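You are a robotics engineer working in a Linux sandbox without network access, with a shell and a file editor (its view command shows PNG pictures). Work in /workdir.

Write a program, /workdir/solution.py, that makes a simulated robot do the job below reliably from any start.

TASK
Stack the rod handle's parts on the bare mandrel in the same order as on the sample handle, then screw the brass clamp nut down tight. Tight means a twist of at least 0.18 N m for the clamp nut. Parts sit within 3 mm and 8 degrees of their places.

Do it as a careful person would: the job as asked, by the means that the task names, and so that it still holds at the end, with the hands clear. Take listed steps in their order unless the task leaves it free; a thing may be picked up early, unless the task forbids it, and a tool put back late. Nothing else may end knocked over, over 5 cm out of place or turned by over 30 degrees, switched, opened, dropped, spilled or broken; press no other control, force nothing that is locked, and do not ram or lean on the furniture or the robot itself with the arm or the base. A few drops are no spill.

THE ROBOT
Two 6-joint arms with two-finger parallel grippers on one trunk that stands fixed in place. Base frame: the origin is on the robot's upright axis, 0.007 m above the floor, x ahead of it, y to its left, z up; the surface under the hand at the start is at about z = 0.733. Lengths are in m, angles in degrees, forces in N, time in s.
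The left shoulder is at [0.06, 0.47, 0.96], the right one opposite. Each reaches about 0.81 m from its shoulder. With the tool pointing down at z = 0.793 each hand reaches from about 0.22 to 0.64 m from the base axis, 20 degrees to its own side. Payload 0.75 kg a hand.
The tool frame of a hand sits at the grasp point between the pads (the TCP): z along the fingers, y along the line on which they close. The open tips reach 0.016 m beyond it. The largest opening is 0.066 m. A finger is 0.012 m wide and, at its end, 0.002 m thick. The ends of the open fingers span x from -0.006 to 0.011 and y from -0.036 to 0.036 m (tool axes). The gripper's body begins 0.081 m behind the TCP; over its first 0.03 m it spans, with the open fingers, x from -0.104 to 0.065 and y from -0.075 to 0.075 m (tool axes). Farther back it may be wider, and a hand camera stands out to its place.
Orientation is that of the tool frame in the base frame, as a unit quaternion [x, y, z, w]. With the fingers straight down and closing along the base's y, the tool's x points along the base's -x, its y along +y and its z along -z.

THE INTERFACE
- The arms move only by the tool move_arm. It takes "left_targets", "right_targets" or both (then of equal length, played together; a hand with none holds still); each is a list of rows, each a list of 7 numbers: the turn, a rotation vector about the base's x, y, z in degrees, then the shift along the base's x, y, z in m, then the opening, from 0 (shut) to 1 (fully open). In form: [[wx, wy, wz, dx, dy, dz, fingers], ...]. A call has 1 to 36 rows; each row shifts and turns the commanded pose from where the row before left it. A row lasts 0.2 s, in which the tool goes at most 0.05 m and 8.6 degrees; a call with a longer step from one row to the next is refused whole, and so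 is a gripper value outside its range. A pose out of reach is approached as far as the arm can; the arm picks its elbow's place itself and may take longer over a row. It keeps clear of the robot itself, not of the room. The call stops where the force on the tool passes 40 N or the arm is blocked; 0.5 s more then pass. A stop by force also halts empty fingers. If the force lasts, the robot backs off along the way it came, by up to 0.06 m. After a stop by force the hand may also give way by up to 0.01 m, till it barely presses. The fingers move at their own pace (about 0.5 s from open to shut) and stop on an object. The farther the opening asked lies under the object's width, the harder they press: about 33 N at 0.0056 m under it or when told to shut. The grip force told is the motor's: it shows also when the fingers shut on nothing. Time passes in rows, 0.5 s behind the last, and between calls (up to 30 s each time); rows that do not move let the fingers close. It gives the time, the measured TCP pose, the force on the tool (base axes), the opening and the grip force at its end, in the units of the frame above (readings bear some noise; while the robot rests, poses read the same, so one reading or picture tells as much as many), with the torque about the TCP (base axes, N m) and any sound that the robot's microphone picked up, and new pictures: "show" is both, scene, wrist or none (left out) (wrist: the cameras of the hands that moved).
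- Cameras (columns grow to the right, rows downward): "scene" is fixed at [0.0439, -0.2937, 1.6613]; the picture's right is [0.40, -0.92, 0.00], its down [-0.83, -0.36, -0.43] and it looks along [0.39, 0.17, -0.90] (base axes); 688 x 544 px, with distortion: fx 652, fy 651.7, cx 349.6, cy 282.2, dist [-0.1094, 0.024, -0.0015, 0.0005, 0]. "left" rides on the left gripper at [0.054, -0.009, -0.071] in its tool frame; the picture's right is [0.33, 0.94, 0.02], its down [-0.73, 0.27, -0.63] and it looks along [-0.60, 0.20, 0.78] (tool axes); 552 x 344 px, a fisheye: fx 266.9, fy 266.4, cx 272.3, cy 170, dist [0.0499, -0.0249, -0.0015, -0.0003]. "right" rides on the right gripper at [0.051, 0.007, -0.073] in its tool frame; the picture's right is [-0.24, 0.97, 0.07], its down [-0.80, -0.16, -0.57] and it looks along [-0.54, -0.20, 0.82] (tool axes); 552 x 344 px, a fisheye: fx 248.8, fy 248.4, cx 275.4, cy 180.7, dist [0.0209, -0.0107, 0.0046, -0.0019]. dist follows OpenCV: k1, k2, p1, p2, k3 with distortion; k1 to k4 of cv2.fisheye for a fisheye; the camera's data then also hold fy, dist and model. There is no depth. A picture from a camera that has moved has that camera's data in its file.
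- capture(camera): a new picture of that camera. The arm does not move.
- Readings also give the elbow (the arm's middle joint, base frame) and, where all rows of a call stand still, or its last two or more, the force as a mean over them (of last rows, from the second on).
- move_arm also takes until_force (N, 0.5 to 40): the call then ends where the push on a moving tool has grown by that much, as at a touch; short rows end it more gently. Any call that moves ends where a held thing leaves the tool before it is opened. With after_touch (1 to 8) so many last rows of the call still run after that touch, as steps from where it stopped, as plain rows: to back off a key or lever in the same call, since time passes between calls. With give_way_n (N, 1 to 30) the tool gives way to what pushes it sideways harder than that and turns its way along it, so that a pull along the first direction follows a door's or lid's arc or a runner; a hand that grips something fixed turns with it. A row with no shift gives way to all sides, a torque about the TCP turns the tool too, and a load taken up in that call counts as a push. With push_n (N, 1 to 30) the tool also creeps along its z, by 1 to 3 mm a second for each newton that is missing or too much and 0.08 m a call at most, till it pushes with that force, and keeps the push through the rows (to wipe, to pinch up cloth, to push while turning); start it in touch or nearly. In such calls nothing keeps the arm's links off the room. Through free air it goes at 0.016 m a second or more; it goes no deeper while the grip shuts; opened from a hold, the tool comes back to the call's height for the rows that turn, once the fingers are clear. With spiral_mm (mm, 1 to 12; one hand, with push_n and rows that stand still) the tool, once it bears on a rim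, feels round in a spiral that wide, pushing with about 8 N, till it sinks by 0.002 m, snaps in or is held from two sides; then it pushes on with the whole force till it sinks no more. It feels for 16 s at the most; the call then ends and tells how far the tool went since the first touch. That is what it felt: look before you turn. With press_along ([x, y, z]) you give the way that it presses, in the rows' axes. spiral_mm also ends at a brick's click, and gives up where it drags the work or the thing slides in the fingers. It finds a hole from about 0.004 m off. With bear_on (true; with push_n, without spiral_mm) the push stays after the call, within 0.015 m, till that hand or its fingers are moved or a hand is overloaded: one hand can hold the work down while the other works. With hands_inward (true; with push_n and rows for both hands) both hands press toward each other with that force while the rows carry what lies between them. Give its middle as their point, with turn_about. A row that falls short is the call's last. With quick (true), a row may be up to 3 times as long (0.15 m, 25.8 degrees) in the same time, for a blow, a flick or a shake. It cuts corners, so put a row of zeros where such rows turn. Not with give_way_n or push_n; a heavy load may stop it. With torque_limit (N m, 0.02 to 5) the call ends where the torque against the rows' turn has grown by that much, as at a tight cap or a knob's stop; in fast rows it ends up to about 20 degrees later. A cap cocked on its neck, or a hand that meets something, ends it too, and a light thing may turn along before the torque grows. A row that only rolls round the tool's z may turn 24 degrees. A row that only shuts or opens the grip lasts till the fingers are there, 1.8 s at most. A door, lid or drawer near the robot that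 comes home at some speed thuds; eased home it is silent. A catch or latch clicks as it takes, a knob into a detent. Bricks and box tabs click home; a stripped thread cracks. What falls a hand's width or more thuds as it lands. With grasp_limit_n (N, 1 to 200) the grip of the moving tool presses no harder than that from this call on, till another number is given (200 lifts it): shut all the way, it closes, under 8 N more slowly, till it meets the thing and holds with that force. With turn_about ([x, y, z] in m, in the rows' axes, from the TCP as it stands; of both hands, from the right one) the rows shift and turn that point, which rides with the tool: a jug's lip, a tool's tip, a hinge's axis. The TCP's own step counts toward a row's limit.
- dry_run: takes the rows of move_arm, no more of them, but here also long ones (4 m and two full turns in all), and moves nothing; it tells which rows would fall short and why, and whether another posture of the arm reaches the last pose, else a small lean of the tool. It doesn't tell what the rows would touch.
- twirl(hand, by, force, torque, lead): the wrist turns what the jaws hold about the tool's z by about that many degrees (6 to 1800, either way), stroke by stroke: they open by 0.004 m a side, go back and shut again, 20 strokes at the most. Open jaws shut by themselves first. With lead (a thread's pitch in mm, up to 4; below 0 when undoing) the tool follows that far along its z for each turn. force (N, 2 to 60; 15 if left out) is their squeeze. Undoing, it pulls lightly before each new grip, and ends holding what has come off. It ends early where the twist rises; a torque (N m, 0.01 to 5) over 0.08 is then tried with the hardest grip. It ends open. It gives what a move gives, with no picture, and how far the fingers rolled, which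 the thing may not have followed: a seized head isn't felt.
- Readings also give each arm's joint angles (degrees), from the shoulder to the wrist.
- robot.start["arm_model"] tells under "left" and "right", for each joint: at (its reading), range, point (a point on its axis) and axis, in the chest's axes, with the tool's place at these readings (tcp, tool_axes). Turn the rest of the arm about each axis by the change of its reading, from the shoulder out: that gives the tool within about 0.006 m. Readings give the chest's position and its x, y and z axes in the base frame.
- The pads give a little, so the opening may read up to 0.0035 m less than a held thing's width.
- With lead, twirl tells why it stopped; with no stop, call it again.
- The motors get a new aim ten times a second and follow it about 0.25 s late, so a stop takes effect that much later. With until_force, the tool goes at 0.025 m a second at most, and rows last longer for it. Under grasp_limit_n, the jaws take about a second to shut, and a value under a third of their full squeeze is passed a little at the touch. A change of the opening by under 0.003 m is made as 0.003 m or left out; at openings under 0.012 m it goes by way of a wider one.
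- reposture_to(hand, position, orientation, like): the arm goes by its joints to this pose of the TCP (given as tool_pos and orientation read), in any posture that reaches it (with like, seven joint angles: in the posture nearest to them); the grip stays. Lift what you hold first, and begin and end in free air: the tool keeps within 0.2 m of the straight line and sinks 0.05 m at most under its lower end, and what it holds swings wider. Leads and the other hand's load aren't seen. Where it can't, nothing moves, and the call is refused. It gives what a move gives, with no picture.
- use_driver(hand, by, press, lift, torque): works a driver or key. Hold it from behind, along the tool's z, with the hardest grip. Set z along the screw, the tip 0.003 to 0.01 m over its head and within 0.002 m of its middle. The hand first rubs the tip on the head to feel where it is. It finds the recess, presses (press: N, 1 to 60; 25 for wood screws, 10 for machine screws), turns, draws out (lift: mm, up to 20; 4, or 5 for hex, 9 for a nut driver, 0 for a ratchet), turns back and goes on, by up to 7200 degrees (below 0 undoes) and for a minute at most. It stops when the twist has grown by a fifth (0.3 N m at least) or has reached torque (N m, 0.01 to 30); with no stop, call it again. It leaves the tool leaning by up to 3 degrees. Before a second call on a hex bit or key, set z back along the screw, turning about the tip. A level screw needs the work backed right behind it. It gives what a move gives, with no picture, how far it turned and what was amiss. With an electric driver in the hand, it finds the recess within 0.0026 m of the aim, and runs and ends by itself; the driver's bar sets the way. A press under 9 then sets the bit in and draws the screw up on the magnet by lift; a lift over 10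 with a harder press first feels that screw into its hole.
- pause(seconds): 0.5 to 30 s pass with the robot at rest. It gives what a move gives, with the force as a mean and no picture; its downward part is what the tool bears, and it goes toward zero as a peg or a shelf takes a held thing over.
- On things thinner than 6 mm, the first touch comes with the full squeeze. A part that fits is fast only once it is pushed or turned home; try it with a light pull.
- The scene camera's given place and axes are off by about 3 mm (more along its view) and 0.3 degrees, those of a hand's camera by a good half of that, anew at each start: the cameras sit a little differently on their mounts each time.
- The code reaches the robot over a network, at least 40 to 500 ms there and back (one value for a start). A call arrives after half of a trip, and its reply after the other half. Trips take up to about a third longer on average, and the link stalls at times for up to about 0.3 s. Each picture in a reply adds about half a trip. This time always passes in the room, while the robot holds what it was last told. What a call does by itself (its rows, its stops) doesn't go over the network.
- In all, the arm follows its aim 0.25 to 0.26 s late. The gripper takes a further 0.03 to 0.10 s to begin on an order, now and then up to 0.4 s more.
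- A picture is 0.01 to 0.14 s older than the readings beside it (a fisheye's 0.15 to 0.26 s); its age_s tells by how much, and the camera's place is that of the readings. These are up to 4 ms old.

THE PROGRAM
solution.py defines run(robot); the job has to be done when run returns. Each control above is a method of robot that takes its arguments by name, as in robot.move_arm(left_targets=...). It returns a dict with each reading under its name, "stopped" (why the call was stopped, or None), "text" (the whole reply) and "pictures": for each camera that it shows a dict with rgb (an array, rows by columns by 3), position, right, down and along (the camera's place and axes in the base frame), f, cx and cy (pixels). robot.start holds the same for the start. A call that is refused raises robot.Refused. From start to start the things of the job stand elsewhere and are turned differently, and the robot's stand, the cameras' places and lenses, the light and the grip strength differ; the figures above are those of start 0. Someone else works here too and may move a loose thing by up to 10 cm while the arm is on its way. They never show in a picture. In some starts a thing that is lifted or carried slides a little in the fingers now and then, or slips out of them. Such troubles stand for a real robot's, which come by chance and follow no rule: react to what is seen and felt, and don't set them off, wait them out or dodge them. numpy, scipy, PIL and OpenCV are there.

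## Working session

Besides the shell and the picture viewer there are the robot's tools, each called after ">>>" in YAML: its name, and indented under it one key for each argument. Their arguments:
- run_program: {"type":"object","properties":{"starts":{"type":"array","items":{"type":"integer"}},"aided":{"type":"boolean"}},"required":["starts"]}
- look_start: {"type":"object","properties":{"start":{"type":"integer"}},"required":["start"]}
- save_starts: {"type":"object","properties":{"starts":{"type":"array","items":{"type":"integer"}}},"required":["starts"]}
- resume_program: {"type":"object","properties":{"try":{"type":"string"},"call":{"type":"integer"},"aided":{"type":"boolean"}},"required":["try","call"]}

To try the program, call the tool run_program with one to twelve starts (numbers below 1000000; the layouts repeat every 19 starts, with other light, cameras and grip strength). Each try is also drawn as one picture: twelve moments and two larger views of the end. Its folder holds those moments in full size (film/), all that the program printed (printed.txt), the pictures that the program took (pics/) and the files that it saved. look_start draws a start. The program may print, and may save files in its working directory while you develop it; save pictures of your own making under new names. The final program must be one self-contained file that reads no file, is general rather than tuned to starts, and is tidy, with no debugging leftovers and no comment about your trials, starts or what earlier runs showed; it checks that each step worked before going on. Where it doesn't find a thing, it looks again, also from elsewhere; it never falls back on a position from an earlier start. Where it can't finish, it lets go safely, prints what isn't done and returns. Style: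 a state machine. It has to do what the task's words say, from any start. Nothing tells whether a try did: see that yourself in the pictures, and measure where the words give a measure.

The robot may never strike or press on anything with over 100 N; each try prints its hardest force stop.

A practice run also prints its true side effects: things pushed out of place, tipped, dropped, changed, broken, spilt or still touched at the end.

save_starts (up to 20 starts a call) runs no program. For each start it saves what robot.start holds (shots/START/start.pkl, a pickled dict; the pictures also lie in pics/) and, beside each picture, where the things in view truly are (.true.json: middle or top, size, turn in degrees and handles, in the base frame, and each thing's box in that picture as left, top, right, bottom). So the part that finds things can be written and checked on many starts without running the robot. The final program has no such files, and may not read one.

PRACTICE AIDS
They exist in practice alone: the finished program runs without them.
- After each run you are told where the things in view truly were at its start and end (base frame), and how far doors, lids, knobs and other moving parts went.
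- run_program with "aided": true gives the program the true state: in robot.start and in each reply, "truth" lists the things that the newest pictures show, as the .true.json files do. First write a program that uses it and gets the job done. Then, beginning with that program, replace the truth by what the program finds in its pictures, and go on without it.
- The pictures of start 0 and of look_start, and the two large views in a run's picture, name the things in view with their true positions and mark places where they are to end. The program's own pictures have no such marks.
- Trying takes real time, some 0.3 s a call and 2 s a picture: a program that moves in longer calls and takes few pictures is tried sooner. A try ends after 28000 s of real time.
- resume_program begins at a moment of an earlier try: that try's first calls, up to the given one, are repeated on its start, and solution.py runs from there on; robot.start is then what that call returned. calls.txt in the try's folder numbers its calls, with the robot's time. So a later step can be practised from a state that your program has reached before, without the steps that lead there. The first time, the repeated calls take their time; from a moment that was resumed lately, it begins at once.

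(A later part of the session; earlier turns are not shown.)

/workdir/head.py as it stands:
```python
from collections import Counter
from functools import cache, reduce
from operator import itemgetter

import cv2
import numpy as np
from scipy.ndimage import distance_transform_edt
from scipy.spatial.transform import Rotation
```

```bash
cd /workdir && wc -l head.py src/*.py dev.py exp.py && cat src/40_job.py
```

```text
    9 head.py
   62 src/10_geometry.py
  209 src/20_vision.py
   58 src/22_sample.py
  129 src/25_fit.py
  251 src/28_arm.py
   82 src/30_room.py
  611 src/40_job.py
   13 src/50_run.py
   26 dev.py
   23 exp.py
 1473 total


# ---------------------------------------------------------------- the job

PARK = {"left": np.array([0.24, 0.54, 1.06]), "right": np.array([0.24, -0.54, 1.06])}
READY, HOVER = 0.012, 0.05  # heights over the mandrel's tip: to feel down from, and to look from
NUDGES = np.array([(0, 0, 0), (0, 0, 0), (1, 0, 0), (-1, 0, 0), (0, 1, 0), (0, -1, 0), (2, 0, 0), (-2, 0, 0)]) * 0.0012
ROOM_TO_GRIP = 0.016
LOOKOUTS = (0.3, 0.0), (0.3, -0.2), (0.48, -0.15), (0.3, 0.2), (0.48, 0.15), (0.4, 0.38), (0.4, -0.38)
SAMPLE_VIEWS = (0.19, 0.095, 25), (0.17, 0.085, 29), (0.18, 0.075, 25), (0.16, 0.1, 32)  # height, distance, tilt
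NUT_OPENING = 0.046
NUT_GRIP = 0.004  # how far below the nut the fingertips go
TIGHT = 0.18  # N m
SURE, FAINT = 0.45, 0.3  # scores of sightings
PATIENCE = 18  # setbacks


def crossing(origins, points):
    """The point nearest to the lines from `origins` through `points`."""
    across = np.array([np.eye(3) - np.outer(d, d) for d in unit(np.array(points) - origins)])
    return np.linalg.solve(across.sum(0), np.einsum("nij,nj->i", across, origins))


class Job:
    """A state machine: each state is a method that returns the next state."""

    def __init__(self, robot):
        self.robot = robot
        self.arms = {side: Arm(robot, side) for side in SHOULDER}
        self.table, self.scale = 0.738, 0.955
        self.order, self.stacked = [], []
        self.sightings, self.misses = [], []  # (score, kind, foot) of parts seen; places where the wanted one was not
        self.things, self.sure = [], SURE  # the sightings taken for true; the score that one needs to be reached for
        self.moved = False  # whether the wanted part has been stood somewhere for the working hand
        self.hand, self.setbacks, self.tight = self.arms["left"], 0, False
        self.sample = self.stand = self.tip = None
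        self.seated, self.clear = False, 0.4
        self.sole = None  # how far below the fingertips a held part's underside seems to be

    @property
    def ceiling(self):
        return self.table + 0.33

    def size(self, kind):
        z, r = outline(kind, self.scale)
        return z[-1], r.max()

    def park(self, arm):
        if np.linalg.norm(arm.aim - PARK[arm.side]) > 0.03:
            arm.travel(PARK[arm.side], (0, 0), self.ceiling, rest=0)

    def take_turn(self, arm, opening=WIDEST):
        """Make this arm the one at work, with the other out of its way."""
        if arm is not self.hand:
            self.park(self.hand)
        self.hand, arm.opening = arm, opening

    def look(self, arm, around):
        """The hand camera's newest picture, its colours balanced on the table near `around`."""
        view = arm.view()
        view.balance(grid(at_height(around, self.table), 0.08, 0.004))
        return view, Edges(view, self.scale)

    # ------------------------------------------------------------ looking over the table

    def stack_height(self, parts):
        return STACK_BASE * self.scale + sum(self.size(kind)[0] for kind in parts)

    def fixtures(self):
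        """The stand and the sample as upright cylinders: (foot, radius, height)."""
        cylinders = [(self.stand, 0.05, 0.021), (self.stand, 0.016, self.stack_height(self.stacked)), (self.stand, 0.007, 0.245),
                     (self.sample, 0.046, 0.021), (self.sample, 0.02, 0.245)]
        return [cylinder for cylinder in cylinders if cylinder[0] is not None]

    def unbarred(self, kind, feet):
        """Those of `feet` where this kind of thing has not been looked for in vain."""
        for missed, foot in self.misses:
            feet = feet[apart(feet, foot) >= 0.04 * (missed == kind)]
        return feet

    def spot_stand(self, view, feet):
        edges, options = Edges(view, self.scale), []
        for score, foot in view.search("stand", self.unbarred("stand", feet[::2, ::2]), self.scale, 0.15):
            foot, _, agree = edges.fit("stand", foot, UP, lean=1e-3, spreads=(4, 3, 2, 2, 1, 1))
            options.append((score + agree - abs(foot[2] - self.table) / 0.2, agree, foot))
        merit, agree, foot = max(options, key=first, default=(0, 0, None))
        if merit > 0.5:
            self.stand = view.sighted(foot, self.table)
            if view is self.scene and not self.order and agree > 0.6:
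                self.scale *= (view.pos[2] - self.table) / (view.pos[2] - foot[2])

    def spot_sample(self, view, feet, least=0.45):
        for _, self.sample in view.search("sample", self.unbarred("sample", feet[::2, ::2]), self.scale, least):
            return True
        return False

    def spot_parts(self, view, feet, kinds):
        """Sightings (score, kind, foot) in a view, merged with the earlier ones whose place is not shown empty."""
        taken = np.zeros_like(view.bare)
        for cylinder in self.fixtures():
            view.cover(taken, *cylinder)

        def within(mask, kind, foot):
            return view.pick(mask, view.project(foot + outline(kind, self.scale)[0][[0, -1]].mean() * UP)) > 0

        found = [(score, kind, foot) for kind in kinds for score, foot in view.search(kind, feet, self.scale, 0.15)
                 if kind == "bottle" or not within(taken, kind, foot)]
        earlier = [(0.97 * score, kind, foot) for score, kind, foot in self.sightings
                   if kind in kinds and not (view is self.scene and within(view.bare, kind, foot))]
        pool, merged = found + earlier if view is self.scene else earlier + found, []
        for _, kind, foot in pool:
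            same = [other for other in pool if other[1] == kind and apart(other[2], foot) < 0.02]
            if same[0][2] is foot:
                merged.append((max(map(first, same)), kind, foot))
        return merged

    def take_stock(self, view, feet):
        """Note what a view shows among `feet`, and decide anew which thing stands where."""
        if view is self.scene or self.stand is None:
            self.spot_stand(view, feet)
        if view is self.scene or self.sample is None:
            self.spot_sample(view, feet)
        unseen = Counter(STOCK + [NUT, "bottle"]) - Counter(self.stacked)
        self.sightings, self.things = self.spot_parts(view, feet, unseen), []
        missed = {kind for kind, _ in self.misses} & set(self.order[len(self.stacked):][:1])
        for score, kind, foot in sorted(self.sightings, key=lambda sighting: -sighting[0] * (1 + (sighting[1] in missed))):
            barred = [f for _, _, f in self.things] + [f for k, f in self.misses if k == kind]
            if unseen[kind] and score > 0.25 and all(apart(foot, f) > 0.02 for f in barred):
                unseen[kind] -= 1
                self.things.append((score, kind, foot))
        cylinders = self.fixtures() + [(foot, *((0.036, 0.215) if kind == "bottle" else self.size(kind)[::-1])) for _, kind, foot in self.things]
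        self.room = Room(self.scene, self.table, [(*foot[:2], radius, self.table + height) for foot, radius, height in cylinders])

    def places(self, kind):
        things = self.things + [(1, "stand", self.stand), (1, "sample", self.sample)]
        return [foot for score, seen, foot in things if seen == kind and foot is not None and score > self.sure]

    def survey(self):
        """Move both arms aside and look the table over."""
        for arm in self.arms.values():
            self.park(arm)
        self.scene = View(self.robot.capture(camera="scene")["pictures"]["scene"])
        self.scene.balance(grid(BENCH + self.table * UP, (0.15, 0.25), 0.01))
        self.take_stock(self.scene, grid(BENCH + self.table * UP, BENCH_REACH, 0.002))
        for self.kind in ("stand", "sample"):
            if not self.places(self.kind):
                return self.search
        if self.tip is None or apart(self.tip, self.stand) > 0.04:
            return self.inspect_mandrel
        if not self.order:
            return self.read_sample
        return self.reach_nut if NUT in self.stacked else self.choose

    def register(self, view):
        """Shift a hand camera's view so that it agrees with the known places of things."""
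        errors = [known - foot for _, kind, known in self.things if kind in LOOSE
                  for _, foot in view.search(kind, grid(known, 0.046, 0.002), self.scale, 0.5)[:1]]
        view.pos = view.pos + np.median(errors or [0], 0)
        return view

    def search(self):
        """Look for the wanted thing with the hand cameras. Failing that, try faint sightings, and then the old places again."""
        last = [foot[:2] for kind, foot in self.misses if kind == self.kind][-1:]
        for x, y in sorted(LOOKOUTS, key=lambda lookout: sum(apart(lookout, foot) for foot in last)):
            arm, spot = self.arms["left" if y > 0 else "right"], np.array([x, y, self.table])
            self.take_turn(arm)
            arm.travel(at_height(spot, self.ceiling), (bearing(arm.side, spot), 0), self.ceiling, look=True)
            self.take_stock(self.register(self.look(arm, spot)[0]), grid(spot, 0.2, 0.002))
            note("search", x, y, [(round(s, 2), f[:2] * 1000) for s, k, f in self.things if k == self.kind])
            if self.places(self.kind):
                return self.choose if self.kind in LOOSE else self.survey
        if self.sure == SURE and self.kind in LOOSE:
            self.sure = FAINT
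        else:
            self.sure, self.misses = SURE, []
        raise Setback(f"the {self.kind} is not in sight")

    def read_sample(self):
        """Look at the sample handle from the side, till two views agree on the order of its parts."""
        readings = []
        for height, short, tilt in SAMPLE_VIEWS:
            level = self.sample + height * UP
            merit, _, *way, arm = max(((*self.room.grasp(arm.side, level, WIDEST, [tilt], short), arm) for arm in self.arms.values()), key=first)
            self.take_turn(arm)
            arm.travel(level - rot(2, np.radians(way[0])) @ [short, 0, 0], way, self.ceiling, look=True)
            view = self.look(arm, self.sample)[0]
            if not self.spot_sample(view, grid(self.sample, 0.05, 0.002), 0.3):
                continue
            score, order = read_handle(view, self.sample, self.scale)
            note("sample", self.sample * 1000, round(merit, 3), round(score, 2), order == ORDER[:-1] or order)
            if score > 0.4:
                if order in readings:
                    self.order, self.misses = order + [NUT], []
                    return self.survey
                readings.append(order)
        if not readings:
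            self.misses.append(("sample", self.sample))
            self.sample = None
        raise Setback("the sample is hard to read")

    # ------------------------------------------------------------ the mandrel

    def posture(self, arm, tip):
        """The most upright way in which this hand can work on the tip with its elbow well bent."""
        ways = [(bearing(arm.side, tip), tilt) for tilt in range(45)]
        return next((way for way in ways if stretch(arm.side, tip + READY * UP, arm.level.T @ attitude(*way)) < 0.585), ways[-1])

    def hover(self, contact, axes, height=HOVER):
        """Swing the working hand down to `height` over the pose of contact, and take a picture."""
        arm = self.worker
        low = contact + 0.02 * UP
        high, there = (swung(arm.side, p, within_reach(arm.side, p, axes), rise)
                       for p, rise in ((low + 0.008 * UP, height + 0.02), (low, height - 0.02)))
        poses = [(*high, 0.03), (*there, 0.025)]
        if apart(arm.pos, contact) < 0.03:
            arm.play(arm.trace([(*swung(arm.side, arm.aim, arm.aim_axes, 0.06), 0.015), *poses]), look=True)
        else:
            arm.travel(high[0], self.way, self.ceiling, poses, look=True)

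    def find_foot(self, view, edges, near, reach=0.05):
        """Where the stand's foot is in a hand camera's view, or None."""
        for _, foot in view.search("stand", grid(at_height(near, self.table), reach, 0.003), self.scale, 0.15)[:1]:
            foot, _, agree = edges.fit("stand", foot, UP, lean=0.01)
            if agree > 0.35:
                return foot
        return None

    @staticmethod
    def fit_tip(edges, near, reach, kind="tip"):
        """The tip's place, within `reach` of `near` and at its height."""
        _, tip = edges.slide(kind, near, UP, grid(np.zeros(3), reach, 0.0003))
        return edges.fit(kind, tip, UP, lean=1e-4, rise=1e-5, spreads=(1, 1, 0.8))[0]

    def inspect_mandrel(self):
        """Find the tip and the true vertical by looking at the mandrel from three places."""
        tip = self.stand + MANDREL * self.scale * UP
        arm = self.worker = min(self.arms.values(), key=lambda a: apart(SHOULDER[a.side], tip))
        self.take_turn(arm)
        self.tip, self.way = None, self.posture(arm, tip)
        self.hover(tip, arm.level.T @ attitude(*self.way))
        leans, votes, looks = grid(np.zeros(3), 0.028, 0.0005), 0, []
        for swing in (0, -3, 6):
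            if swing:
                spin = rot(2, np.radians(swing))
                arm.play(arm.trace([(SHOULDER[arm.side] + spin @ (arm.aim - SHOULDER[arm.side]), spin @ arm.aim_axes, 0.025)]), look=True)
            view, edges = self.look(arm, tip)
            foot = self.find_foot(view, edges, tip)
            if foot is None:
                self.misses.append(("stand", self.stand))
                self.stand = None
                raise Setback("the stand is not where it was")
            score = edges.score("rod", foot + MANDREL * self.scale * UP, UP, leans.reshape(-1, 3))
            votes = votes + cv2.dilate(score.reshape(leans.shape[:2]), np.ones((7, 7)))
            looks.append((arm.pos, edges, foot))
        hands, eyes, feet = np.array([(hand, edges.view.pos, foot) for hand, edges, foot in looks]).swapaxes(0, 1)
        rod = MANDREL * self.scale * UP + leans.reshape(-1, 3)[cv2.blur(votes, (3, 3)).argmax()]
        tips = np.array([self.fit_tip(edges, foot + rod, 0.003, "rod") for _, edges, foot in looks])
        seen, level = np.array([eyes, tips, feet]) - hands, np.eye(3)
        for _ in range(3):
            eyes, tips, feet = hands + seen @ level.T
            self.tip = crossing(eyes, tips)
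            self.table = self.tip[2] - MANDREL * self.scale
            feet = eyes + (feet - eyes) * (self.table - eyes[:, 2:]) / (feet - eyes)[:, 2:]
            level = swing_onto(unit(self.tip - feet.mean(0)), UP) @ level
        self.plumb = arm.level = level @ arm.level
        self.way = self.posture(arm, self.tip)
        note("tip", self.tip * 1000, "scale", round(self.scale, 3), "table", round(self.table, 4), np.degrees(rotvec(arm.level)), np.round(self.way), (tips - self.tip).ravel() * 1000)
        return self.rehearse
< truncated lines 282-340 >
...  return max(merit.values()) > max(merit[self.kind], 0.15) + 0.22

    def identify(self, arm, near, reach, rise):
        """Look for the wanted part near `near` and within `rise` of the table. Returns the view, its foot and its axis."""
        view, edges = self.look(arm, near)
        found = view.search(self.kind, grid(near, reach, 0.002), self.scale, 0.1)
        for _, foot in sorted(found, key=lambda f: apart(f[1], near) - 0.05 * f[0]) + [(0, near)]:
            foot, axis, agree = edges.follow(self.kind, foot, UP, 0.008)
            like = view.likeness(self.kind, foot[None], self.scale)[0]
            note("   part", (foot - arm.pos) * 1000, "dz", round((foot[2] - self.table) * 1000), np.degrees(axis[:2]), round(agree, 2), round(like, 2))
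            if agree > 0.45 and agree + like > 0.8 and abs(foot[2] - self.table) < rise and not self.mistaken(view, foot):
                return view, foot, axis
        raise self.missed()

    def approach(self):
        """Come down over the part in steps, looking at it from each."""
        arm, height = self.hand, self.size(self.kind)[0]
        arm.travel(self.target + 0.12 * np.cos(np.radians(self.grasp_way[1])) ** 2 * UP, self.grasp_way, self.ceiling, look=True)
        far = self.identify(arm, self.target, 0.03, 0.027)
        before = arm.pos
        arm.go(self.grasp_point(arm, far[1]) + (height + 0.025) * UP, look=True)
        view, foot, axis = self.identify(arm, far[1], 0.012, 0.017)
        moved = before - arm.pos
        upright = swing_onto(unit(moved), unit(moved + foot - far[0].sighted(far[1], foot[2]))) @ UP
        self.target, = arm.relevel(view, unit(upright * moved[2] + 4 * axis * height), foot)
        goal = self.grasp_point(arm, self.target) + 0.012 * UP
        arm.go(goal, arm.posed(goal, arm.way), via=[at_height(goal, arm.pos[2] - 0.008)])
        return self.grasp

    def grasp(self):
        """Set the open fingertips on the table on both sides of the part, and close them."""
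        arm, radius = self.hand, self.size(self.kind)[1]
        for attempt in range(3):
            if attempt:
                arm.lift(0.015, rest=0)
                arm.go(self.grasp_point(arm, self.target) + 0.006 * UP)
            touched = arm.sink(self.target[2] - 0.015)
            view, table = arm.view(), arm.pos[2] - 0.006 * np.sin(np.radians(arm.way[1]))
            foot, _, agree = Edges(view, self.scale).follow(self.kind, at_height(self.target, table), UP, 0.008)
            note("   touch", touched, round((table - self.target[2]) * 1000, 1), (foot - self.target) * 1000, round(agree, 2))
            if not touched or agree < 0.42 or np.ptp([foot[2], table, self.target[2]]) > 0.015:
                raise self.missed()
            self.target = view.sighted(foot, table)
            note("      off", (self.grasp_point(arm, self.target) - arm.pos) @ rot(2, np.radians(arm.way[0])) * 1000, round(arm.push, 1))
            if apart(self.grasp_point(arm, self.target), arm.pos) < 0.004:
                break
        arm.grip(0.0, look=True, grasp_limit_n=15 if self.kind == "butt ring" else 60)
        axes = arm.level @ arm.axes
        self.held = (foot - arm.pos) @ axes * [1, 0, 1] + [0, arm.middle, 0], UP @ axes
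        if not self.find_held(arm):
            arm.grip(2 * radius + ROOM_TO_GRIP)
            raise Setback(f"the {self.kind} was not caught")
        view, foot = arm.view(), arm.pos + axes @ self.held[0]
        self.seat = (view.sighted(foot, arm.pos[2]) - arm.pos) @ axes  # its foot, taken as level with the fingertips
        arm.middle = self.seat[1]
        self.sightings = [sighting for sighting in self.sightings if apart(sighting[2], self.chosen) > 0.02]
        arm.lift(0.075, rest=0)
        return self.thread if arm is self.worker and arm.way[1] == self.way[1] else self.put_down

    def find_held(self, arm):
        """Measure anew how the part sits between the fingers. Returns whether it is there."""
        if abs(arm.width + 0.002 - 2 * self.size(self.kind)[1]) > 0.005:
            note("   width", arm.width)
            return False
        axes, edges = arm.level @ arm.axes, Edges(arm.view(), self.scale)
        foot, axis, agree = edges.follow(self.kind, arm.pos + axes @ self.held[0], axes @ self.held[1], 0.004)
        self.held = (foot - arm.pos) @ axes, axis @ axes
        note("   held", self.held[0] * 1000, np.degrees(axis[:2]), round(agree, 2), arm.width)
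        return agree > 0.35

    def put_down(self):
        """Stand the held part on a free spot where the working hand can take it the way it needs to."""
        arm, (height, radius) = self.hand, self.size(self.kind)
        spot, way = self.room.free_spot(arm.side, self.worker.side, 2 * radius + ROOM_TO_GRIP, arm.way[1], self.way[1])
        note("   put down", spot[:2] * 1000, np.round(way))
        arm.travel(spot + 0.05 * UP, way, self.ceiling)
        arm.go(spot + 0.02 * UP)
        arm.sink(spot[2] - 0.02)
        arm.grip(2 * radius + ROOM_TO_GRIP)
        arm.lift(height + 0.02, rest=0)
        self.moved, self.misses = True, [miss for miss in self.misses if apart(miss[1], spot) > 0.045]
        return self.survey

    # ------------------------------------------------------------ threading a part on

    def carrying_pose(self):
        """The reading at which the held part stands plumb on the tip."""
        arm, axes = self.worker, attitude(*self.way)
        axes = swing_onto(axes @ self.held[1], UP) @ axes
        sight = axes @ (self.seat - arm.eye)
        return self.tip + self.stray - axes @ self.seat + sight * self.drop / sight[2], self.plumb.T @ axes

    def follow_held(self):
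        """Allow for the part's having slid in the fingers. Returns how far it has."""
        before = self.held[0]
        if not self.find_held(self.worker):
            raise Setback(f"the {self.kind} has slipped")
        slid = self.held[0] - before
        if np.linalg.norm(np.cross(slid, unit(before - self.worker.eye))) < 0.0007:
            return 0.0
        self.seat = self.seat + slid
        note("   SLID", slid * 1000)
        return np.linalg.norm(slid)

    def follow_tip(self):
        """Allow for the stand's having moved. Where the hand hides its foot, the tip has to show as clearly as before."""
        view, edges = self.look(self.worker, self.tip)
        foot = self.find_foot(view, edges, self.tip)
        expected = self.tip if foot is None else view.sighted(foot, self.table) + self.rod
        tip = self.fit_tip(edges, expected, 0.0015)
        clear = edges.score("tip", tip, UP, np.zeros((1, 3)))[0]
        note("   tip", (tip - self.tip) * 1000, (tip - expected) * 1000, foot is None, round(clear, 2))
        if foot is None and clear < 0.8 * self.clear:
            self.tip = None
            raise Setback("the stand is not where it was")
        self.tip, self.clear = tip, clear

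    def thread(self):
        """Hold the part over the tip, and lower it until the rod is in its bore."""
        arm, (height, radius) = self.worker, self.size(self.kind)
        arm.level, self.drop = self.plumb, self.sole or 0.0
        ahead = rot(2, np.radians(self.way[0]))
        depth = 0.004 if self.kind == NUT else min(0.006 + height / 4, 0.014)
        nudges = ([[0, 0.005, 0]] if self.sole is None else []) + list(NUDGES)
        for nudge in nudges:
            self.hover(*self.carrying_pose())
            self.follow_held()
            if (attitude(*self.way) @ self.held[1])[2] < np.cos(np.radians(9)):
                raise Setback(f"the {self.kind} sits askew in the fingers")
            self.follow_tip()
            contact, axes = self.carrying_pose()
            contact = contact + ahead @ nudge
            arm.go(contact + READY * UP, within_reach(arm.side, contact + READY * UP, axes))
            trail = [(arm.pos - contact) @ ahead * 1000]
            while self.sole is not None and arm.pos[2] > contact[2] + 0.004 and len(trail) < 7:
                arm.go(at_height(contact + 0.2 * (arm.pos - contact), arm.pos[2] - 0.003), rest=1)
                trail.append((arm.pos - contact) @ ahead * 1000)
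            stopped = arm.sink(contact[2] - (0.014 if self.sole is None else depth), 0.009)
            sunk = contact[2] - arm.pos[2]
            note("   trail", *np.round(trail, 1))
            note("  ", "STOPPED" if stopped else "IN", (arm.pos - contact) @ ahead * 1000, "drop", round(self.drop * 1000, 1))
            if self.sole is None:
                self.sole = self.drop = -sunk
            elif not stopped:
                return self.release
            else:
                self.drop -= sunk - np.clip(sunk, 0, 0.0005)
        self.tip = None
        raise Setback(f"the {self.kind} does not go on")

    def release(self):
        """Let go of the part, so that it slides down the rod, and see that it is on it."""
        arm, (height, radius) = self.worker, self.size(self.kind)
        if self.follow_held() > 0.003:
            return self.thread
        if self.kind == NUT:
            arm.sink(arm.pos[2] - 0.008, 0.009)
        arm.grip(2 * radius + 0.012)
        self.hover(*self.carrying_pose())
        view, stack = self.look(arm, self.tip)[0], self.stack_height(self.stacked)

        def shows(kind, top):
            return view.share(OUTLINES[kind][-1][2], self.tip + self.rod * (top / self.rod[2] - 1) + circle(12) * 0.009)

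        old, new = shows(["stand", *self.stacked][-1], stack), max(shows(self.kind, foot + height) for foot in np.linspace(stack, self.rod[2], 25))
        note("   top", round(old, 2), round(new, 2))
        if old > new + 0.4:
            raise Setback(f"the {self.kind} is not on the stack")
        self.stacked.append(self.kind)
        self.moved, self.sure = False, SURE
        return self.survey

    # ------------------------------------------------------------ the nut

    def find_nut(self):
        """Measure where the nut is. Returns the middle of its rim in the tool frame."""
        arm = self.worker
        foot, _, agree = Edges(arm.view(), self.scale).follow(NUT, self.nut, UP, 0.012)
        note("   nut", (foot - self.tip) * 1000, (foot - arm.pos) * 1000, round(agree, 2))
        if agree < 0.4 or abs(foot[2] - self.nut[2]) > 0.015:
            raise Setback("the nut is not in sight")
        self.nut = foot
        return (foot + outline(NUT, self.scale)[0].mean() * UP - arm.pos) @ arm.level @ arm.axes

    def reach_nut(self):
        """Bring the open fingers down round the nut. Seen from opposite sides, it shows where the wrist's axis is."""
        arm, axes = self.worker, self.plumb.T @ attitude(*self.way)
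        self.take_turn(arm, NUT_OPENING)
        arm.level = self.plumb
        self.hover(self.tip, axes)
        self.follow_tip()
        self.nut = self.tip - 0.008 * UP
        goal = self.tip + self.stray + 0.01 * attitude(*self.way)[:, 2]
        arm.go(goal + 0.016 * UP, axes)
        arm.roll(90, look=True)
        seen = self.find_nut()
        arm.half_turn(-90, look=True)
        self.hub = (seen + self.find_nut()) / 2
        note("hub", self.hub * 1000, arm.middle)
        arm.roll(0)
        arm.go(goal, axes)
        return self.tighten if self.seated else self.run_down

    def centre(self):
        """Bring the wrist's axis onto the nut, with the fingertips just below it."""
        arm = self.worker
        for _ in range(4):
            axes, before = arm.level @ arm.axes, arm.pos
            off = axes @ (self.find_nut() - self.hub)
            note("centre", off @ axes * 1000)
            if apart(off @ axes, np.zeros(2)) < 0.0013 and abs(self.nut[2] - NUT_GRIP - arm.pos[2]) < 0.004:
                break
            arm.settle(self.nut[2] - NUT_GRIP)
            off = off + before - arm.pos
            arm.sidle(0.8 * (off - axes[:, 2] * off[2] / axes[2, 2]), look=True)

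    def run_down(self):
        """Spin the nut down with a light grip, till it resists or sinks no farther."""
        arm, heights = self.worker, []
        reach = 400 / max(self.way[1], 4.5)  # a leaning hand can follow the nut only a short way
        recent = int(400 / reach)
        while len(heights) <= recent or heights[-1] < heights[-1 - recent] - 0.0006:
            arm.roll(-reach, look=True)
            self.centre()
            heights.append(self.nut[2])
            arm.grip(0.0, grasp_limit_n=7, rest=0)
            try:
                arm.roll(reach, 9, torque_limit=0.07 + 0.002 * self.way[1], rest=1)
            except Halted as stop:
                note("   ", stop)
                if "torque" not in str(stop):
                    raise
                break
            finally:
                arm.grip(NUT_OPENING, rest=0)
        self.seated, self.tip = True, at_height(self.nut, self.tip[2])
        return self.reach_nut

    def tighten(self):
        """Turn the nut on with a hard grip, till the twist is well over what is asked or the stand slips round."""
        arm, peak = self.worker, 0.0
        ample = 1.5 * TIGHT + 0.45 * np.sin(np.radians(self.way[1]))  # a leaning wrist also feels the stand's rocking
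        for _ in range(4):
            arm.sidle(twist=-28, rest=0)
            arm.sidle(twist=4, look=True)
            self.centre()
            arm.grip(0.0, grasp_limit_n=60)
            twists = [0.0]
            while len(twists) < 17 and sum(twists[-3:]) < 3 * ample:
                arm.sidle(twist=3)
                twists.append(arm.twist)
            arm.grip(NUT_OPENING)
            arm.sidle(twist=27 - 3 * len(twists), rest=0)
            note("tighten", np.round(twists, 2).tolist(), round((self.nut[2] - self.tip[2]) * 1000, 1), loud=True)
            peak = max(peak, *twists)
            if sum(twists[-3:]) >= 3 * ample or peak < TIGHT / 2:
                break
        self.seated = self.tight = peak > TIGHT and self.nut[2] < self.tip[2] - 0.009
        if not self.tight:
            raise Setback("the nut is not down tight")
        arm.lift(0.05, rest=0)
        return self.finish

    # ------------------------------------------------------------ setbacks and the end

    def recover(self):
        """Get the hand clear and empty; then begin again from a fresh look, unless too much has gone wrong."""
        arm = self.hand
        if NUT in self.stacked or not arm.holding:
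            arm.grip(max(arm.opening, 0.04))
        if arm.pos[2] < self.ceiling - 0.03:
            arm.lift(0.06, rest=0)
        if arm.holding:
            self.put_down()
        return self.survey if self.setbacks < PATIENCE and not self.tight else self.finish

    def finish(self):
        for arm in self.arms.values():
            self.park(arm)

    def report(self):
        missing = Counter(STOCK + [NUT]) - Counter(self.stacked)
        if missing:
            print("Not done: still to be put on the mandrel:", ", ".join(missing.elements()))
        print("Done: the handle is stacked and the nut is tight." if self.tight else "Not done: the nut is not tight.")
```

```bash
cd /workdir && cat src/28_arm.py src/50_run.py
```

```text
# ---------------------------------------------------------------- arms
# A hand's position is that of the point midway between its fingertips.

SHOULDER = {"left": np.array([0.06, 0.47, 0.96]), "right": np.array([0.06, -0.47, 0.96])}
UPPER_ARM, FOREARM, HAND, ELBOW_SET = 0.30585, 0.3, 0.2157, np.radians(11.23)
TOOL_IN_WRIST = np.array([[0, 0, 1.0], [0, 1, 0], [-1, 0, 0]])
JOINT_PLAY = np.radians([0.28, 2.4, 0.8, 0.25, 0.4, 0.4])  # command travel that friction swallows
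REACH = 0.596  # of the wrist from the shoulder, with the elbow still bent a little
WRIST_BEND = np.radians(118)
FINGERTIP = 0.016  # beyond the TCP
WIDEST = 0.066


def forward(side, q):
    """Hand position and tool axes for joint angles."""
    swing = rot(2, q[..., 0])
    upper = swing @ rot(1, q[..., 1] + ELBOW_SET)
    fore = swing @ rot(1, q[..., 1] + q[..., 2] - np.pi / 2)
    hand = fore @ rot(0, q[..., 3]) @ rot(1, q[..., 4]) @ rot(0, q[..., 5])
    pos = SHOULDER[side] + UPPER_ARM * upper[..., 2] + FOREARM * fore[..., 0] + HAND * hand[..., 0]
    return pos, hand @ TOOL_IN_WRIST


def inverse(side, pos, axes):
    """Elbow-up joint angles for hand poses."""
    wrist = pos - HAND * axes[..., 2] - SHOULDER[side]
    swing = np.arctan2(wrist[..., 1], wrist[..., 0])
    cos_bend = ((wrist**2).sum(-1) - UPPER_ARM**2 - FOREARM**2) / (2 * UPPER_ARM * FOREARM)
    bend = np.arccos(np.clip(cos_bend, -1, 1))
    lean = np.arctan2(np.hypot(wrist[..., 0], wrist[..., 1]), wrist[..., 2])
    lean = lean - np.arctan2(FOREARM * np.sin(bend), UPPER_ARM + FOREARM * np.cos(bend))
    fore = rot(2, swing) @ rot(1, lean + bend - np.pi / 2)
    m = np.swapaxes(fore, -1, -2) @ axes @ TOOL_IN_WRIST.T
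    return np.stack([swing, lean - ELBOW_SET, bend + ELBOW_SET,
                     np.arctan2(m[..., 1, 0], -m[..., 2, 0]),
                     np.arccos(np.clip(m[..., 0, 0], -1, 1)),
                     np.arctan2(m[..., 0, 1], m[..., 0, 2])], -1)


def stretch(side, pos, axes):
    """The wrist's distance from the shoulder."""
    return np.linalg.norm(pos - HAND * axes[..., 2] - SHOULDER[side], axis=-1)


def within_reach(side, pos, axes):
    """The tool axes, leaned outwards as far as it takes for the arm to reach `pos` and the wrist to bend."""
    out = pos - SHOULDER[side]
    far, pivot = np.linalg.norm(out), unit(np.cross(axes[:, 2], out))
    allowed = np.arccos(np.clip((far**2 + HAND**2 - REACH**2) / (2 * far * HAND), -1, 1))
    axes = turn(pivot * max(np.arccos(axes[:, 2] @ out / far) - allowed, 0)) @ axes
    while inverse(side, pos, axes)[4] > WRIST_BEND:
        axes = turn(pivot * 0.005) @ axes
    return axes


def swung(side, pos, axes, rise):
    """A pose raised by turning the shoulder alone, which needs no more reach."""
    q = inverse(side, pos, axes)
    q[1] -= rise / apart(pos, SHOULDER[side])
    return forward(side, q)


def bearing(side, pos):
    return np.degrees(np.arctan2(*(pos - SHOULDER[side])[1::-1]))


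class Setback(Exception):
    """A step did not work."""


class Halted(Setback):
    """The robot ended a move early."""


class Arm:
    """One arm: follows its commanded pose and allows for the friction in its joints."""

    def __init__(self, robot, side):
        self.robot, self.side = robot, side
        self.read(robot.start)
        self.aim, self.aim_axes = self.pos + FINGERTIP * (DOWN - self.axes)[:, 2], DOWN
        self.eye = (robot.start["pictures"][side]["position"] - self.pos) @ self.axes
        self.way = np.zeros(2)  # heading and tilt
        self.level = np.eye(3)  # turns directions as they are read into true ones
        self.middle = 0.0  # the tool y at which the camera sees the jaws meet
        self.opening = WIDEST
        self.slack = np.zeros(6)

    @property
    def holding(self):
        return self.opening == 0 and self.width > 0.004

    def read(self, reply):
        side = self.side
        self.reply = reply
        self.axes = Rotation.from_quat(reply[f"{side}_orientation"]).as_matrix()
        self.pos = np.array(reply[f"{side}_tool_pos"]) + FINGERTIP * self.axes[:, 2]
        self.width = reply[f"{side}_grip_width"]
        self.push = reply.get(f"{side}_mean force", reply[f"{side}_force"])[2]
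        self.twist = -self.axes[:, 2] @ reply[f"{side}_moment"]
        mirror = np.array([-1, 1, 1, -1, 1, -1]) if side == "left" else 1
        self.q = np.radians(np.delete(reply[f"{side}_joint angles"], 2)) * mirror

    def view(self):
        return View(self.reply["pictures"][self.side]).swing(self.level, self.pos)

    def relevel(self, view, upright, *points):
        """Learn that what `view` shows as `upright` is plumb. Corrects the view and returns the corrected points."""
        rotation = swing_onto(upright, UP)
        self.level = rotation @ self.level
        view.swing(rotation, self.pos)
        return [self.pos + rotation @ (point - self.pos) for point in points]

    def posed(self, pos, way):
        """The axes to command at `pos` for a true heading and tilt."""
        return within_reach(self.side, pos, self.level.T @ attitude(*way))

    def trace(self, poses):
        """The commanded poses, one for each row, that lead through `poses`."""
        pos, axes, out = self.aim, self.aim_axes, []
        for goal, goal_axes, step in poses:
            spin = rotvec(goal_axes @ axes.T)
            n = int(max(1, np.ceil(np.linalg.norm(goal - pos) / step), np.ceil(np.degrees(np.linalg.norm(spin)) / 8)))
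            out += [(pos + (goal - pos) * k / n, turn(spin * k / n) @ axes) for k in range(1, n + 1)]
            pos, axes = goal, goal_axes
        return out

    def foresee(self, rows):
        """Where the hand will come to rest after these rows, and the slack left in each joint."""
        aims = inverse(self.side, np.array([self.aim] + [r[0] for r in rows]),
                       np.array([self.aim_axes] + [r[1] for r in rows]))
        slack = self.slack
        for change in np.diff(aims, axis=0):
            slack = np.clip(slack + change, -JOINT_PLAY / 2, JOINT_PLAY / 2)
        q = self.q + aims[-1] - aims[0] - (slack - self.slack)
        return self.pos + forward(self.side, q)[0] - forward(self.side, self.q)[0], slack

    def play(self, rows, look=False, rest=2, **options):
        """Send rows to the robot, followed by `rest` rows in which the arm settles."""
        self.slack = self.foresee(rows)[1]
        rows = rows + [rows[-1]] * rest
        while rows:
            batch, rows = rows[:36], rows[36:]
            targets = [np.r_[np.degrees(rotvec(axes @ last_axes.T)), pos - last - FINGERTIP * (axes - last_axes)[:, 2], self.opening / WIDEST].tolist()
                       for (last, last_axes), (pos, axes) in zip([(self.aim, self.aim_axes), *batch], batch)]
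            shown = {"show": "wrist"} if look and not rows else {}
            self.read(self.robot.move_arm(**{f"{self.side}_targets": targets}, **shown, **options))
            self.aim, self.aim_axes = batch[-1]
            if self.reply["stopped"] or "out of reach" in self.reply["text"]:
                self.aim, self.aim_axes, self.slack = self.pos, self.axes, np.zeros(6)
                self.way = way_of(self.level @ self.axes, bearing(self.side, self.pos))
                raise Halted(self.reply["stopped"] or "out of reach")

    def go(self, goal, axes=None, via=(), **options):
        """Move so that the reading, not merely the command, ends at `goal` and `axes`."""
        axes = self.aim_axes if axes is None else axes @ self.axes.T @ self.aim_axes
        via = [(self.aim + point - self.pos, axes, 0.025) for point in via]
        aim = self.aim + goal - self.pos
        for _ in range(16):
            rows = self.trace([*via, (aim, axes, 0.02)])
            miss = goal - self.foresee(rows)[0]
            if np.linalg.norm(miss) < 3e-5:
                break
            aim = aim + np.clip(0.8 * miss, -0.004, 0.004)
        self.play(rows, **options)

    def travel(self, goal, way, ceiling, then=(), **options):
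        """Rise to `ceiling`, cross over while turning to `way`, and come down on `goal`."""
        start, end = at_height(self.aim, max(ceiling, self.aim[2])), at_height(goal, max(ceiling, goal[2]))
        corners = [np.append(self.aim, self.way), np.append(start, self.way), np.append(end, way), np.append(goal, way)]
        poses = []
        for a, b in zip(corners, corners[1:]):
            count = int(np.ceil(max(np.linalg.norm((b - a)[:3]) / 0.04, np.linalg.norm((b - a)[3:]) / 7)))
            poses += [(p[:3], self.posed(p[:3], p[3:]), 0.045) for p in np.linspace(a, b, count + 1)[1:]]
        self.way = np.array(way, float)
        self.play(self.trace([*poses, *then] or [(self.aim, self.aim_axes, 1)]), **options)

    def lift(self, height, **options):
        """Rise straight up. The shoulder takes up its play first, or the wrist would sweep the fingers sideways."""
        play = (self.slack[1] + JOINT_PLAY[1] / 2) * apart(self.aim, SHOULDER[self.side])
        pos, axes = swung(self.side, self.aim, self.aim_axes, play)
        steps = [pos + z * UP for z in np.linspace(0, height, 4)]
        self.play(self.trace([(p, within_reach(self.side, p, axes), 0.03) for p in steps]), **options)

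    def press(self, level, strain=0.03, step=0.002):
        """Feel the way straight down to `level`. Returns whether something stopped the hand."""
        lowest, free, lost = self.pos[2], min(self.push, 5), 0.0
        while self.pos[2] > level:
            self.play([swung(self.side, self.aim, self.aim_axes, -step) if lost else (self.aim - step * UP, self.aim_axes)], rest=1)
            lost = lost + step if self.pos[2] > lowest - 0.001 else 0.0
            if lost >= strain or self.push > max(free, 3) + (4 if lost else 8):
                return True
            if not lost:
                lowest, free = self.pos[2], min(self.push, free + 1)
        return False

    def shrug(self, rise, **options):
        self.play([swung(self.side, self.aim, self.aim_axes, rise)], **options)

    def sink(self, level, strain=0.03):
        """Like `press`, but ease off from what stops the hand, and take a picture."""
        stopped = self.press(level, strain)
        self.shrug(0.007 * stopped, look=True)
        return stopped

    def roll(self, to, step=20, **options):
        """Turn the last joint alone, to `to` degrees."""
        angle = to - np.degrees(inverse(self.side, self.aim, self.aim_axes)[5])
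        steps = np.linspace(0, np.radians(angle), int(abs(angle) // step) + 2)[1:]
        self.play([(self.aim, self.aim_axes @ rot(2, part)) for part in steps], **options)


    def half_turn(self, to, **options):
        """Roll half a turn. Where other joints stir with it, the commanded axis lies elsewhere than thought."""
        before = self.q
        self.roll(to, **options)
        tcp = self.aim - FINGERTIP * self.aim_axes[:, 2]
        leaned = self.aim_axes @ turn(1e-4 * np.eye(3))
        q = inverse(self.side, tcp + FINGERTIP * leaned[..., 2], leaned)
        lean = np.linalg.lstsq((q[:2] - q[2])[:, 2:5].T / 1e-4, (self.q - before)[2:5], rcond=None)[0]
        self.aim_axes = self.aim_axes @ turn([*lean / 2, 0])
        self.aim = tcp + FINGERTIP * self.aim_axes[:, 2]
        note("   sync", np.degrees(lean / 2), np.degrees(self.q - before)[:5])

    def sidle(self, shift=(0, 0), twist=0.0, **options):
        """Shift the TCP sideways and turn it clockwise about the vertical, with shoulder and elbow at rest."""
        joints = [0, 3, 4, 5]
        pos, axes = forward(self.side, self.q + 1e-4 * np.eye(7, 6)[joints + [6]])
        tcp, spin = pos - FINGERTIP * axes[..., 2], rotvec(axes[:4] @ axes[4].T) @ self.level.T
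        slopes = np.c_[(tcp[:4] - tcp[4])[:, :2], -spin[:, 2], spin @ at_height(self.pos - SHOULDER[self.side], 0.0)] / 1e-4
        change = np.linalg.solve(slopes.T, [*shift[:2], np.radians(twist), 0])
        play = (np.sign(change) * JOINT_PLAY[joints] / 2 - self.slack[joints]) * (abs(change) > JOINT_PLAY[joints] / 4)
        q = inverse(self.side, self.aim, self.aim_axes)
        q[joints] += change + 0.6 * play
        self.play(self.trace([(*forward(self.side, q), 0.005)]), **options)

    def settle(self, level):
        """Creep up or down till the hand is near this height."""
        for _ in range(22):
            if abs(level - self.pos[2]) < 0.003:
                break
            self.shrug(0.004 * np.sign(level - self.pos[2]), rest=0)

    def stay(self, **options):
        self.play([(self.aim, self.aim_axes)], **options)

    def grip(self, opening, **options):
        self.opening = float(opening)
        self.stay(**options)


def run(robot):
    job = Job(robot)
    state = job.survey
    while state and job.setbacks < PATIENCE + 4:
        try:
            state = state()
        except (Setback, robot.Refused) as trouble:
            print("Setback:", trouble)
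            job.setbacks += 1
            state = job.recover
    job.report()
```

```bash
cd /workdir && sed -n 278,345p src/40_job.py; cat dev.py exp.py; cat ed.py
```

```text
            raise Setback("the stand is not where it was")
        self.tip = self.fit_tip(edges, self.tip, 0.004, "rod")
        self.rod = self.fit_tip(edges, self.tip, 0.0006) - view.sighted(foot, self.table)
        arm.go(self.tip + READY * UP, axes)
        arm.go(self.tip + 0.002 * UP, look=True)
        self.stray = self.fit_tip(Edges(arm.view(), self.scale), self.tip, 0.0018, "rod") - self.tip
        self.sole = None
        note("rehearse", self.tip * 1000, "rod", self.rod * 1000, "stray", self.stray * 1000)
        return self.survey

    # ------------------------------------------------------------ picking a part

    def choose(self):
        """Decide which part comes next, which hand takes it and how."""
        self.kind = self.order[len(self.stacked)]
        opening, options = 2 * self.size(self.kind)[1] + ROOM_TO_GRIP, []
        for foot in self.places(self.kind):
            merit, *rest = self.room.grasp(self.worker.side, foot, opening, [self.way[1]])
            options.append((merit + (1 if merit > (-0.008 if self.moved else 0.002) else 0.006), *rest, self.worker, foot))
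            options += [(*self.room.grasp(arm.side, foot, opening, [0, 10, 20, 30]), arm, foot) for arm in self.arms.values()]
        if not options:
            return self.search
        merit, gap, *self.grasp_way, arm, self.chosen = max(options, key=first)
        note(self.kind, arm.side, self.chosen[:2] * 1000, np.round(self.grasp_way), round((merit + 0.5) % 1 - 0.5, 3), round(gap, 3))
        if merit < -0.5 or gap < -0.008:
            self.misses.append((self.kind, self.chosen))
            raise Setback(f"the {self.kind} cannot be reached safely")
        self.take_turn(arm, opening)
        self.target = self.chosen
        return self.approach

    def grasp_point(self, arm, foot):
        """Where the fingertips go so that the fingers lie across the part's middle."""
        across = min(self.size(self.kind)[0] / 2, 0.02) * np.tan(np.radians(arm.way[1]))
        return foot + rot(2, np.radians(arm.way[0])) @ [across, -arm.middle, 0]

    def missed(self):
        self.misses.append((self.kind, self.chosen))
        return Setback(f"the {self.kind} is not where it was")

    def mistaken(self, view, foot):
        """Whether another kind of part, at the distance at which it looks as wide, explains the picture clearly better."""
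        z, r = outline(self.kind, self.scale)
        sight, merit = (foot + z[-1] * UP - view.pos) / (r[-1] + r.max()), {}
        for kind in LOOSE:
            z, r = outline(kind, self.scale)
            foot = view.pos + sight * (r[-1] + r.max()) - z[-1] * UP
            merit[kind] = view.likeness(kind, foot[None], self.scale)[0] * np.exp(-((foot[2] - self.table) / 0.025) ** 2)
        note("      kinds", {k[:4]: round(float(v), 2) for k, v in merit.items() if v > 0.2})
        return max(merit.values()) > max(merit[self.kind], 0.15) + 0.22

    def identify(self, arm, near, reach, rise):
        """Look for the wanted part near `near` and within `rise` of the table. Returns the view, its foot and its axis."""
        view, edges = self.look(arm, near)
        found = view.search(self.kind, grid(near, reach, 0.002), self.scale, 0.1)
        for _, foot in sorted(found, key=lambda f: apart(f[1], near) - 0.05 * f[0]) + [(0, near)]:
            foot, axis, agree = edges.follow(self.kind, foot, UP, 0.008)
            like = view.likeness(self.kind, foot[None], self.scale)[0]
            note("   part", (foot - arm.pos) * 1000, "dz", round((foot[2] - self.table) * 1000), np.degrees(axis[:2]), round(agree, 2), round(like, 2))
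            if agree > 0.45 and agree + like > 0.8 and abs(foot[2] - self.table) < rise and not self.mistaken(view, foot):
                return view, foot, axis
        raise self.missed()

    def approach(self):
        """Come down over the part in steps, looking at it from each."""
        arm, height = self.hand, self.size(self.kind)[0]
        arm.travel(self.target + 0.12 * np.cos(np.radians(self.grasp_way[1])) ** 2 * UP, self.grasp_way, self.ceiling, look=True)
        far = self.identify(arm, self.target, 0.03, 0.027)
import pickle, time
np.set_printoptions(precision=1,suppress=True,linewidth=200)
class Rec:
    def __init__(s,robot):
        s.r=robot; s.start=robot.start; s.Refused=robot.Refused; s.log=[('start',{},robot.start)]; s.last=robot.start
    def __getattr__(s,name):
        def f(**k):
            o=getattr(s.r,name)(**k); s.log.append((name,k,o)); s.last=o; return o
        return f
    def save(s):
        out=[]
        for n,k,o in s.log:
            o=dict(o); o['pictures']={c:{**p,'rgb':cv2.imencode('.jpg',np.asarray(p['rgb']),[cv2.IMWRITE_JPEG_QUALITY,97,cv2.IMWRITE_JPEG_SAMPLING_FACTOR,cv2.IMWRITE_JPEG_SAMPLING_FACTOR_444])[1]} for c,p in o.get('pictures',{}).items()}; out.append((n,k,o))
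        pickle.dump(out,open('log.pkl','wb'))
def thing(o,name,k=0):
    t=o['truth']; t=t['things'] if isinstance(t,dict) else t
    return [x for x in t if x['name']==name][k]
def st(o,n='butt ring'):
    t=thing(o,n); m=thing(o,'mandrel stand')
    return f"   part {t['centre']} yaw {t['yaw']} tilt {t['tilt']} {t['foot_top_z']} stand {m['centre']} {m['yaw']} {m['tilt']}"
def extra(o): return [l for l in o['text'].split('\n') if not l.startswith(('left','right_','right joints','chest','time_s'))]
def note(*a,loud=False):
    s=f"{len(R.log)-1} "+' '.join(map(str,a))
    with open('notes.txt','a') as f: f.write(s+'\n')
    if loud: import builtins; builtins.print(s)
ORDER=['butt ring','blue ring','long cork','burl ring','red ring','reel seat','blue ring','short cork','burl ring','winding check',NUT]
import copy,builtins
def _print(*a):
    note(*[str(x)[:90] for x in a]); builtins.print(len(R.log)-1,*[str(x)[:70] for x in a])
def snap(job): return copy.deepcopy({k:v for k,v in vars(job).items() if k not in('robot','arms','room','worker','hand','scene')}|{'arms':{s:{k:v for k,v in vars(a).items() if k not in('robot','reply')} for s,a in job.arms.items()},'worker':getattr(job,'worker',job.hand).side,'hand':job.hand.side})
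def run(robot):
    global R,print
    R=Rec(robot); print=_print; snaps={}
    resumed='STATE' in globals()
    if resumed:
        for s in ('left','right'): robot.start.setdefault('pictures',{}).setdefault(s,{'position':np.zeros(3),'rgb':np.zeros((8,8,3),np.uint8)})
    job=Job(R); state=job.survey; job.setbacks=globals().get('START_SETBACKS',6)
    if resumed:
        for s,a in STATE.pop('arms').items(): vars(job.arms[s]).update(a)
        job.worker,job.hand=job.arms[STATE.pop('worker')],job.arms[STATE.pop('hand')]; STATE.pop('setbacks'); vars(job).update(STATE); state=getattr(job,FIRST)
    try:
        while state and job.setbacks<PATIENCE+4 and len(R.log)<globals().get('MAX_CALLS',1800):
            snaps[len(R.log)-1,state.__name__]=snap(job)
            try: state=state()
            except (Setback,robot.Refused) as trouble:
                print("Setback:",trouble); job.setbacks+=1; state=job.recover
        job.report()
    finally:
        R.save(); pickle.dump(snaps,open('snaps.pkl','wb'))
def sub(f,a,b):
    import glob; f,=glob.glob(f'src/*{f}*')
    s=open(f).read(); assert s.count(a)==1,(f,a,s.count(a)); open(f,'w').write(s.replace(a,b))
def put(f,name,text):
    """replace a whole def by name"""
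    import glob,re; f,=glob.glob(f'src/*{f}*'); L=open(f).read().split('\n')
    i,=[k for k,l in enumerate(L) if re.match(rf' *def {name}\(',l)]; ind=len(L[i])-len(L[i].lstrip()); j=i+1
    while j<len(L) and (not L[j].strip() or len(L[j])-len(L[j].lstrip())>ind): j+=1
    while not L[j-1].strip(): j-=1
    L[i:j]=text.strip('\n').split('\n') if text.strip() else []
    open(f,'w').write('\n'.join(L))
```

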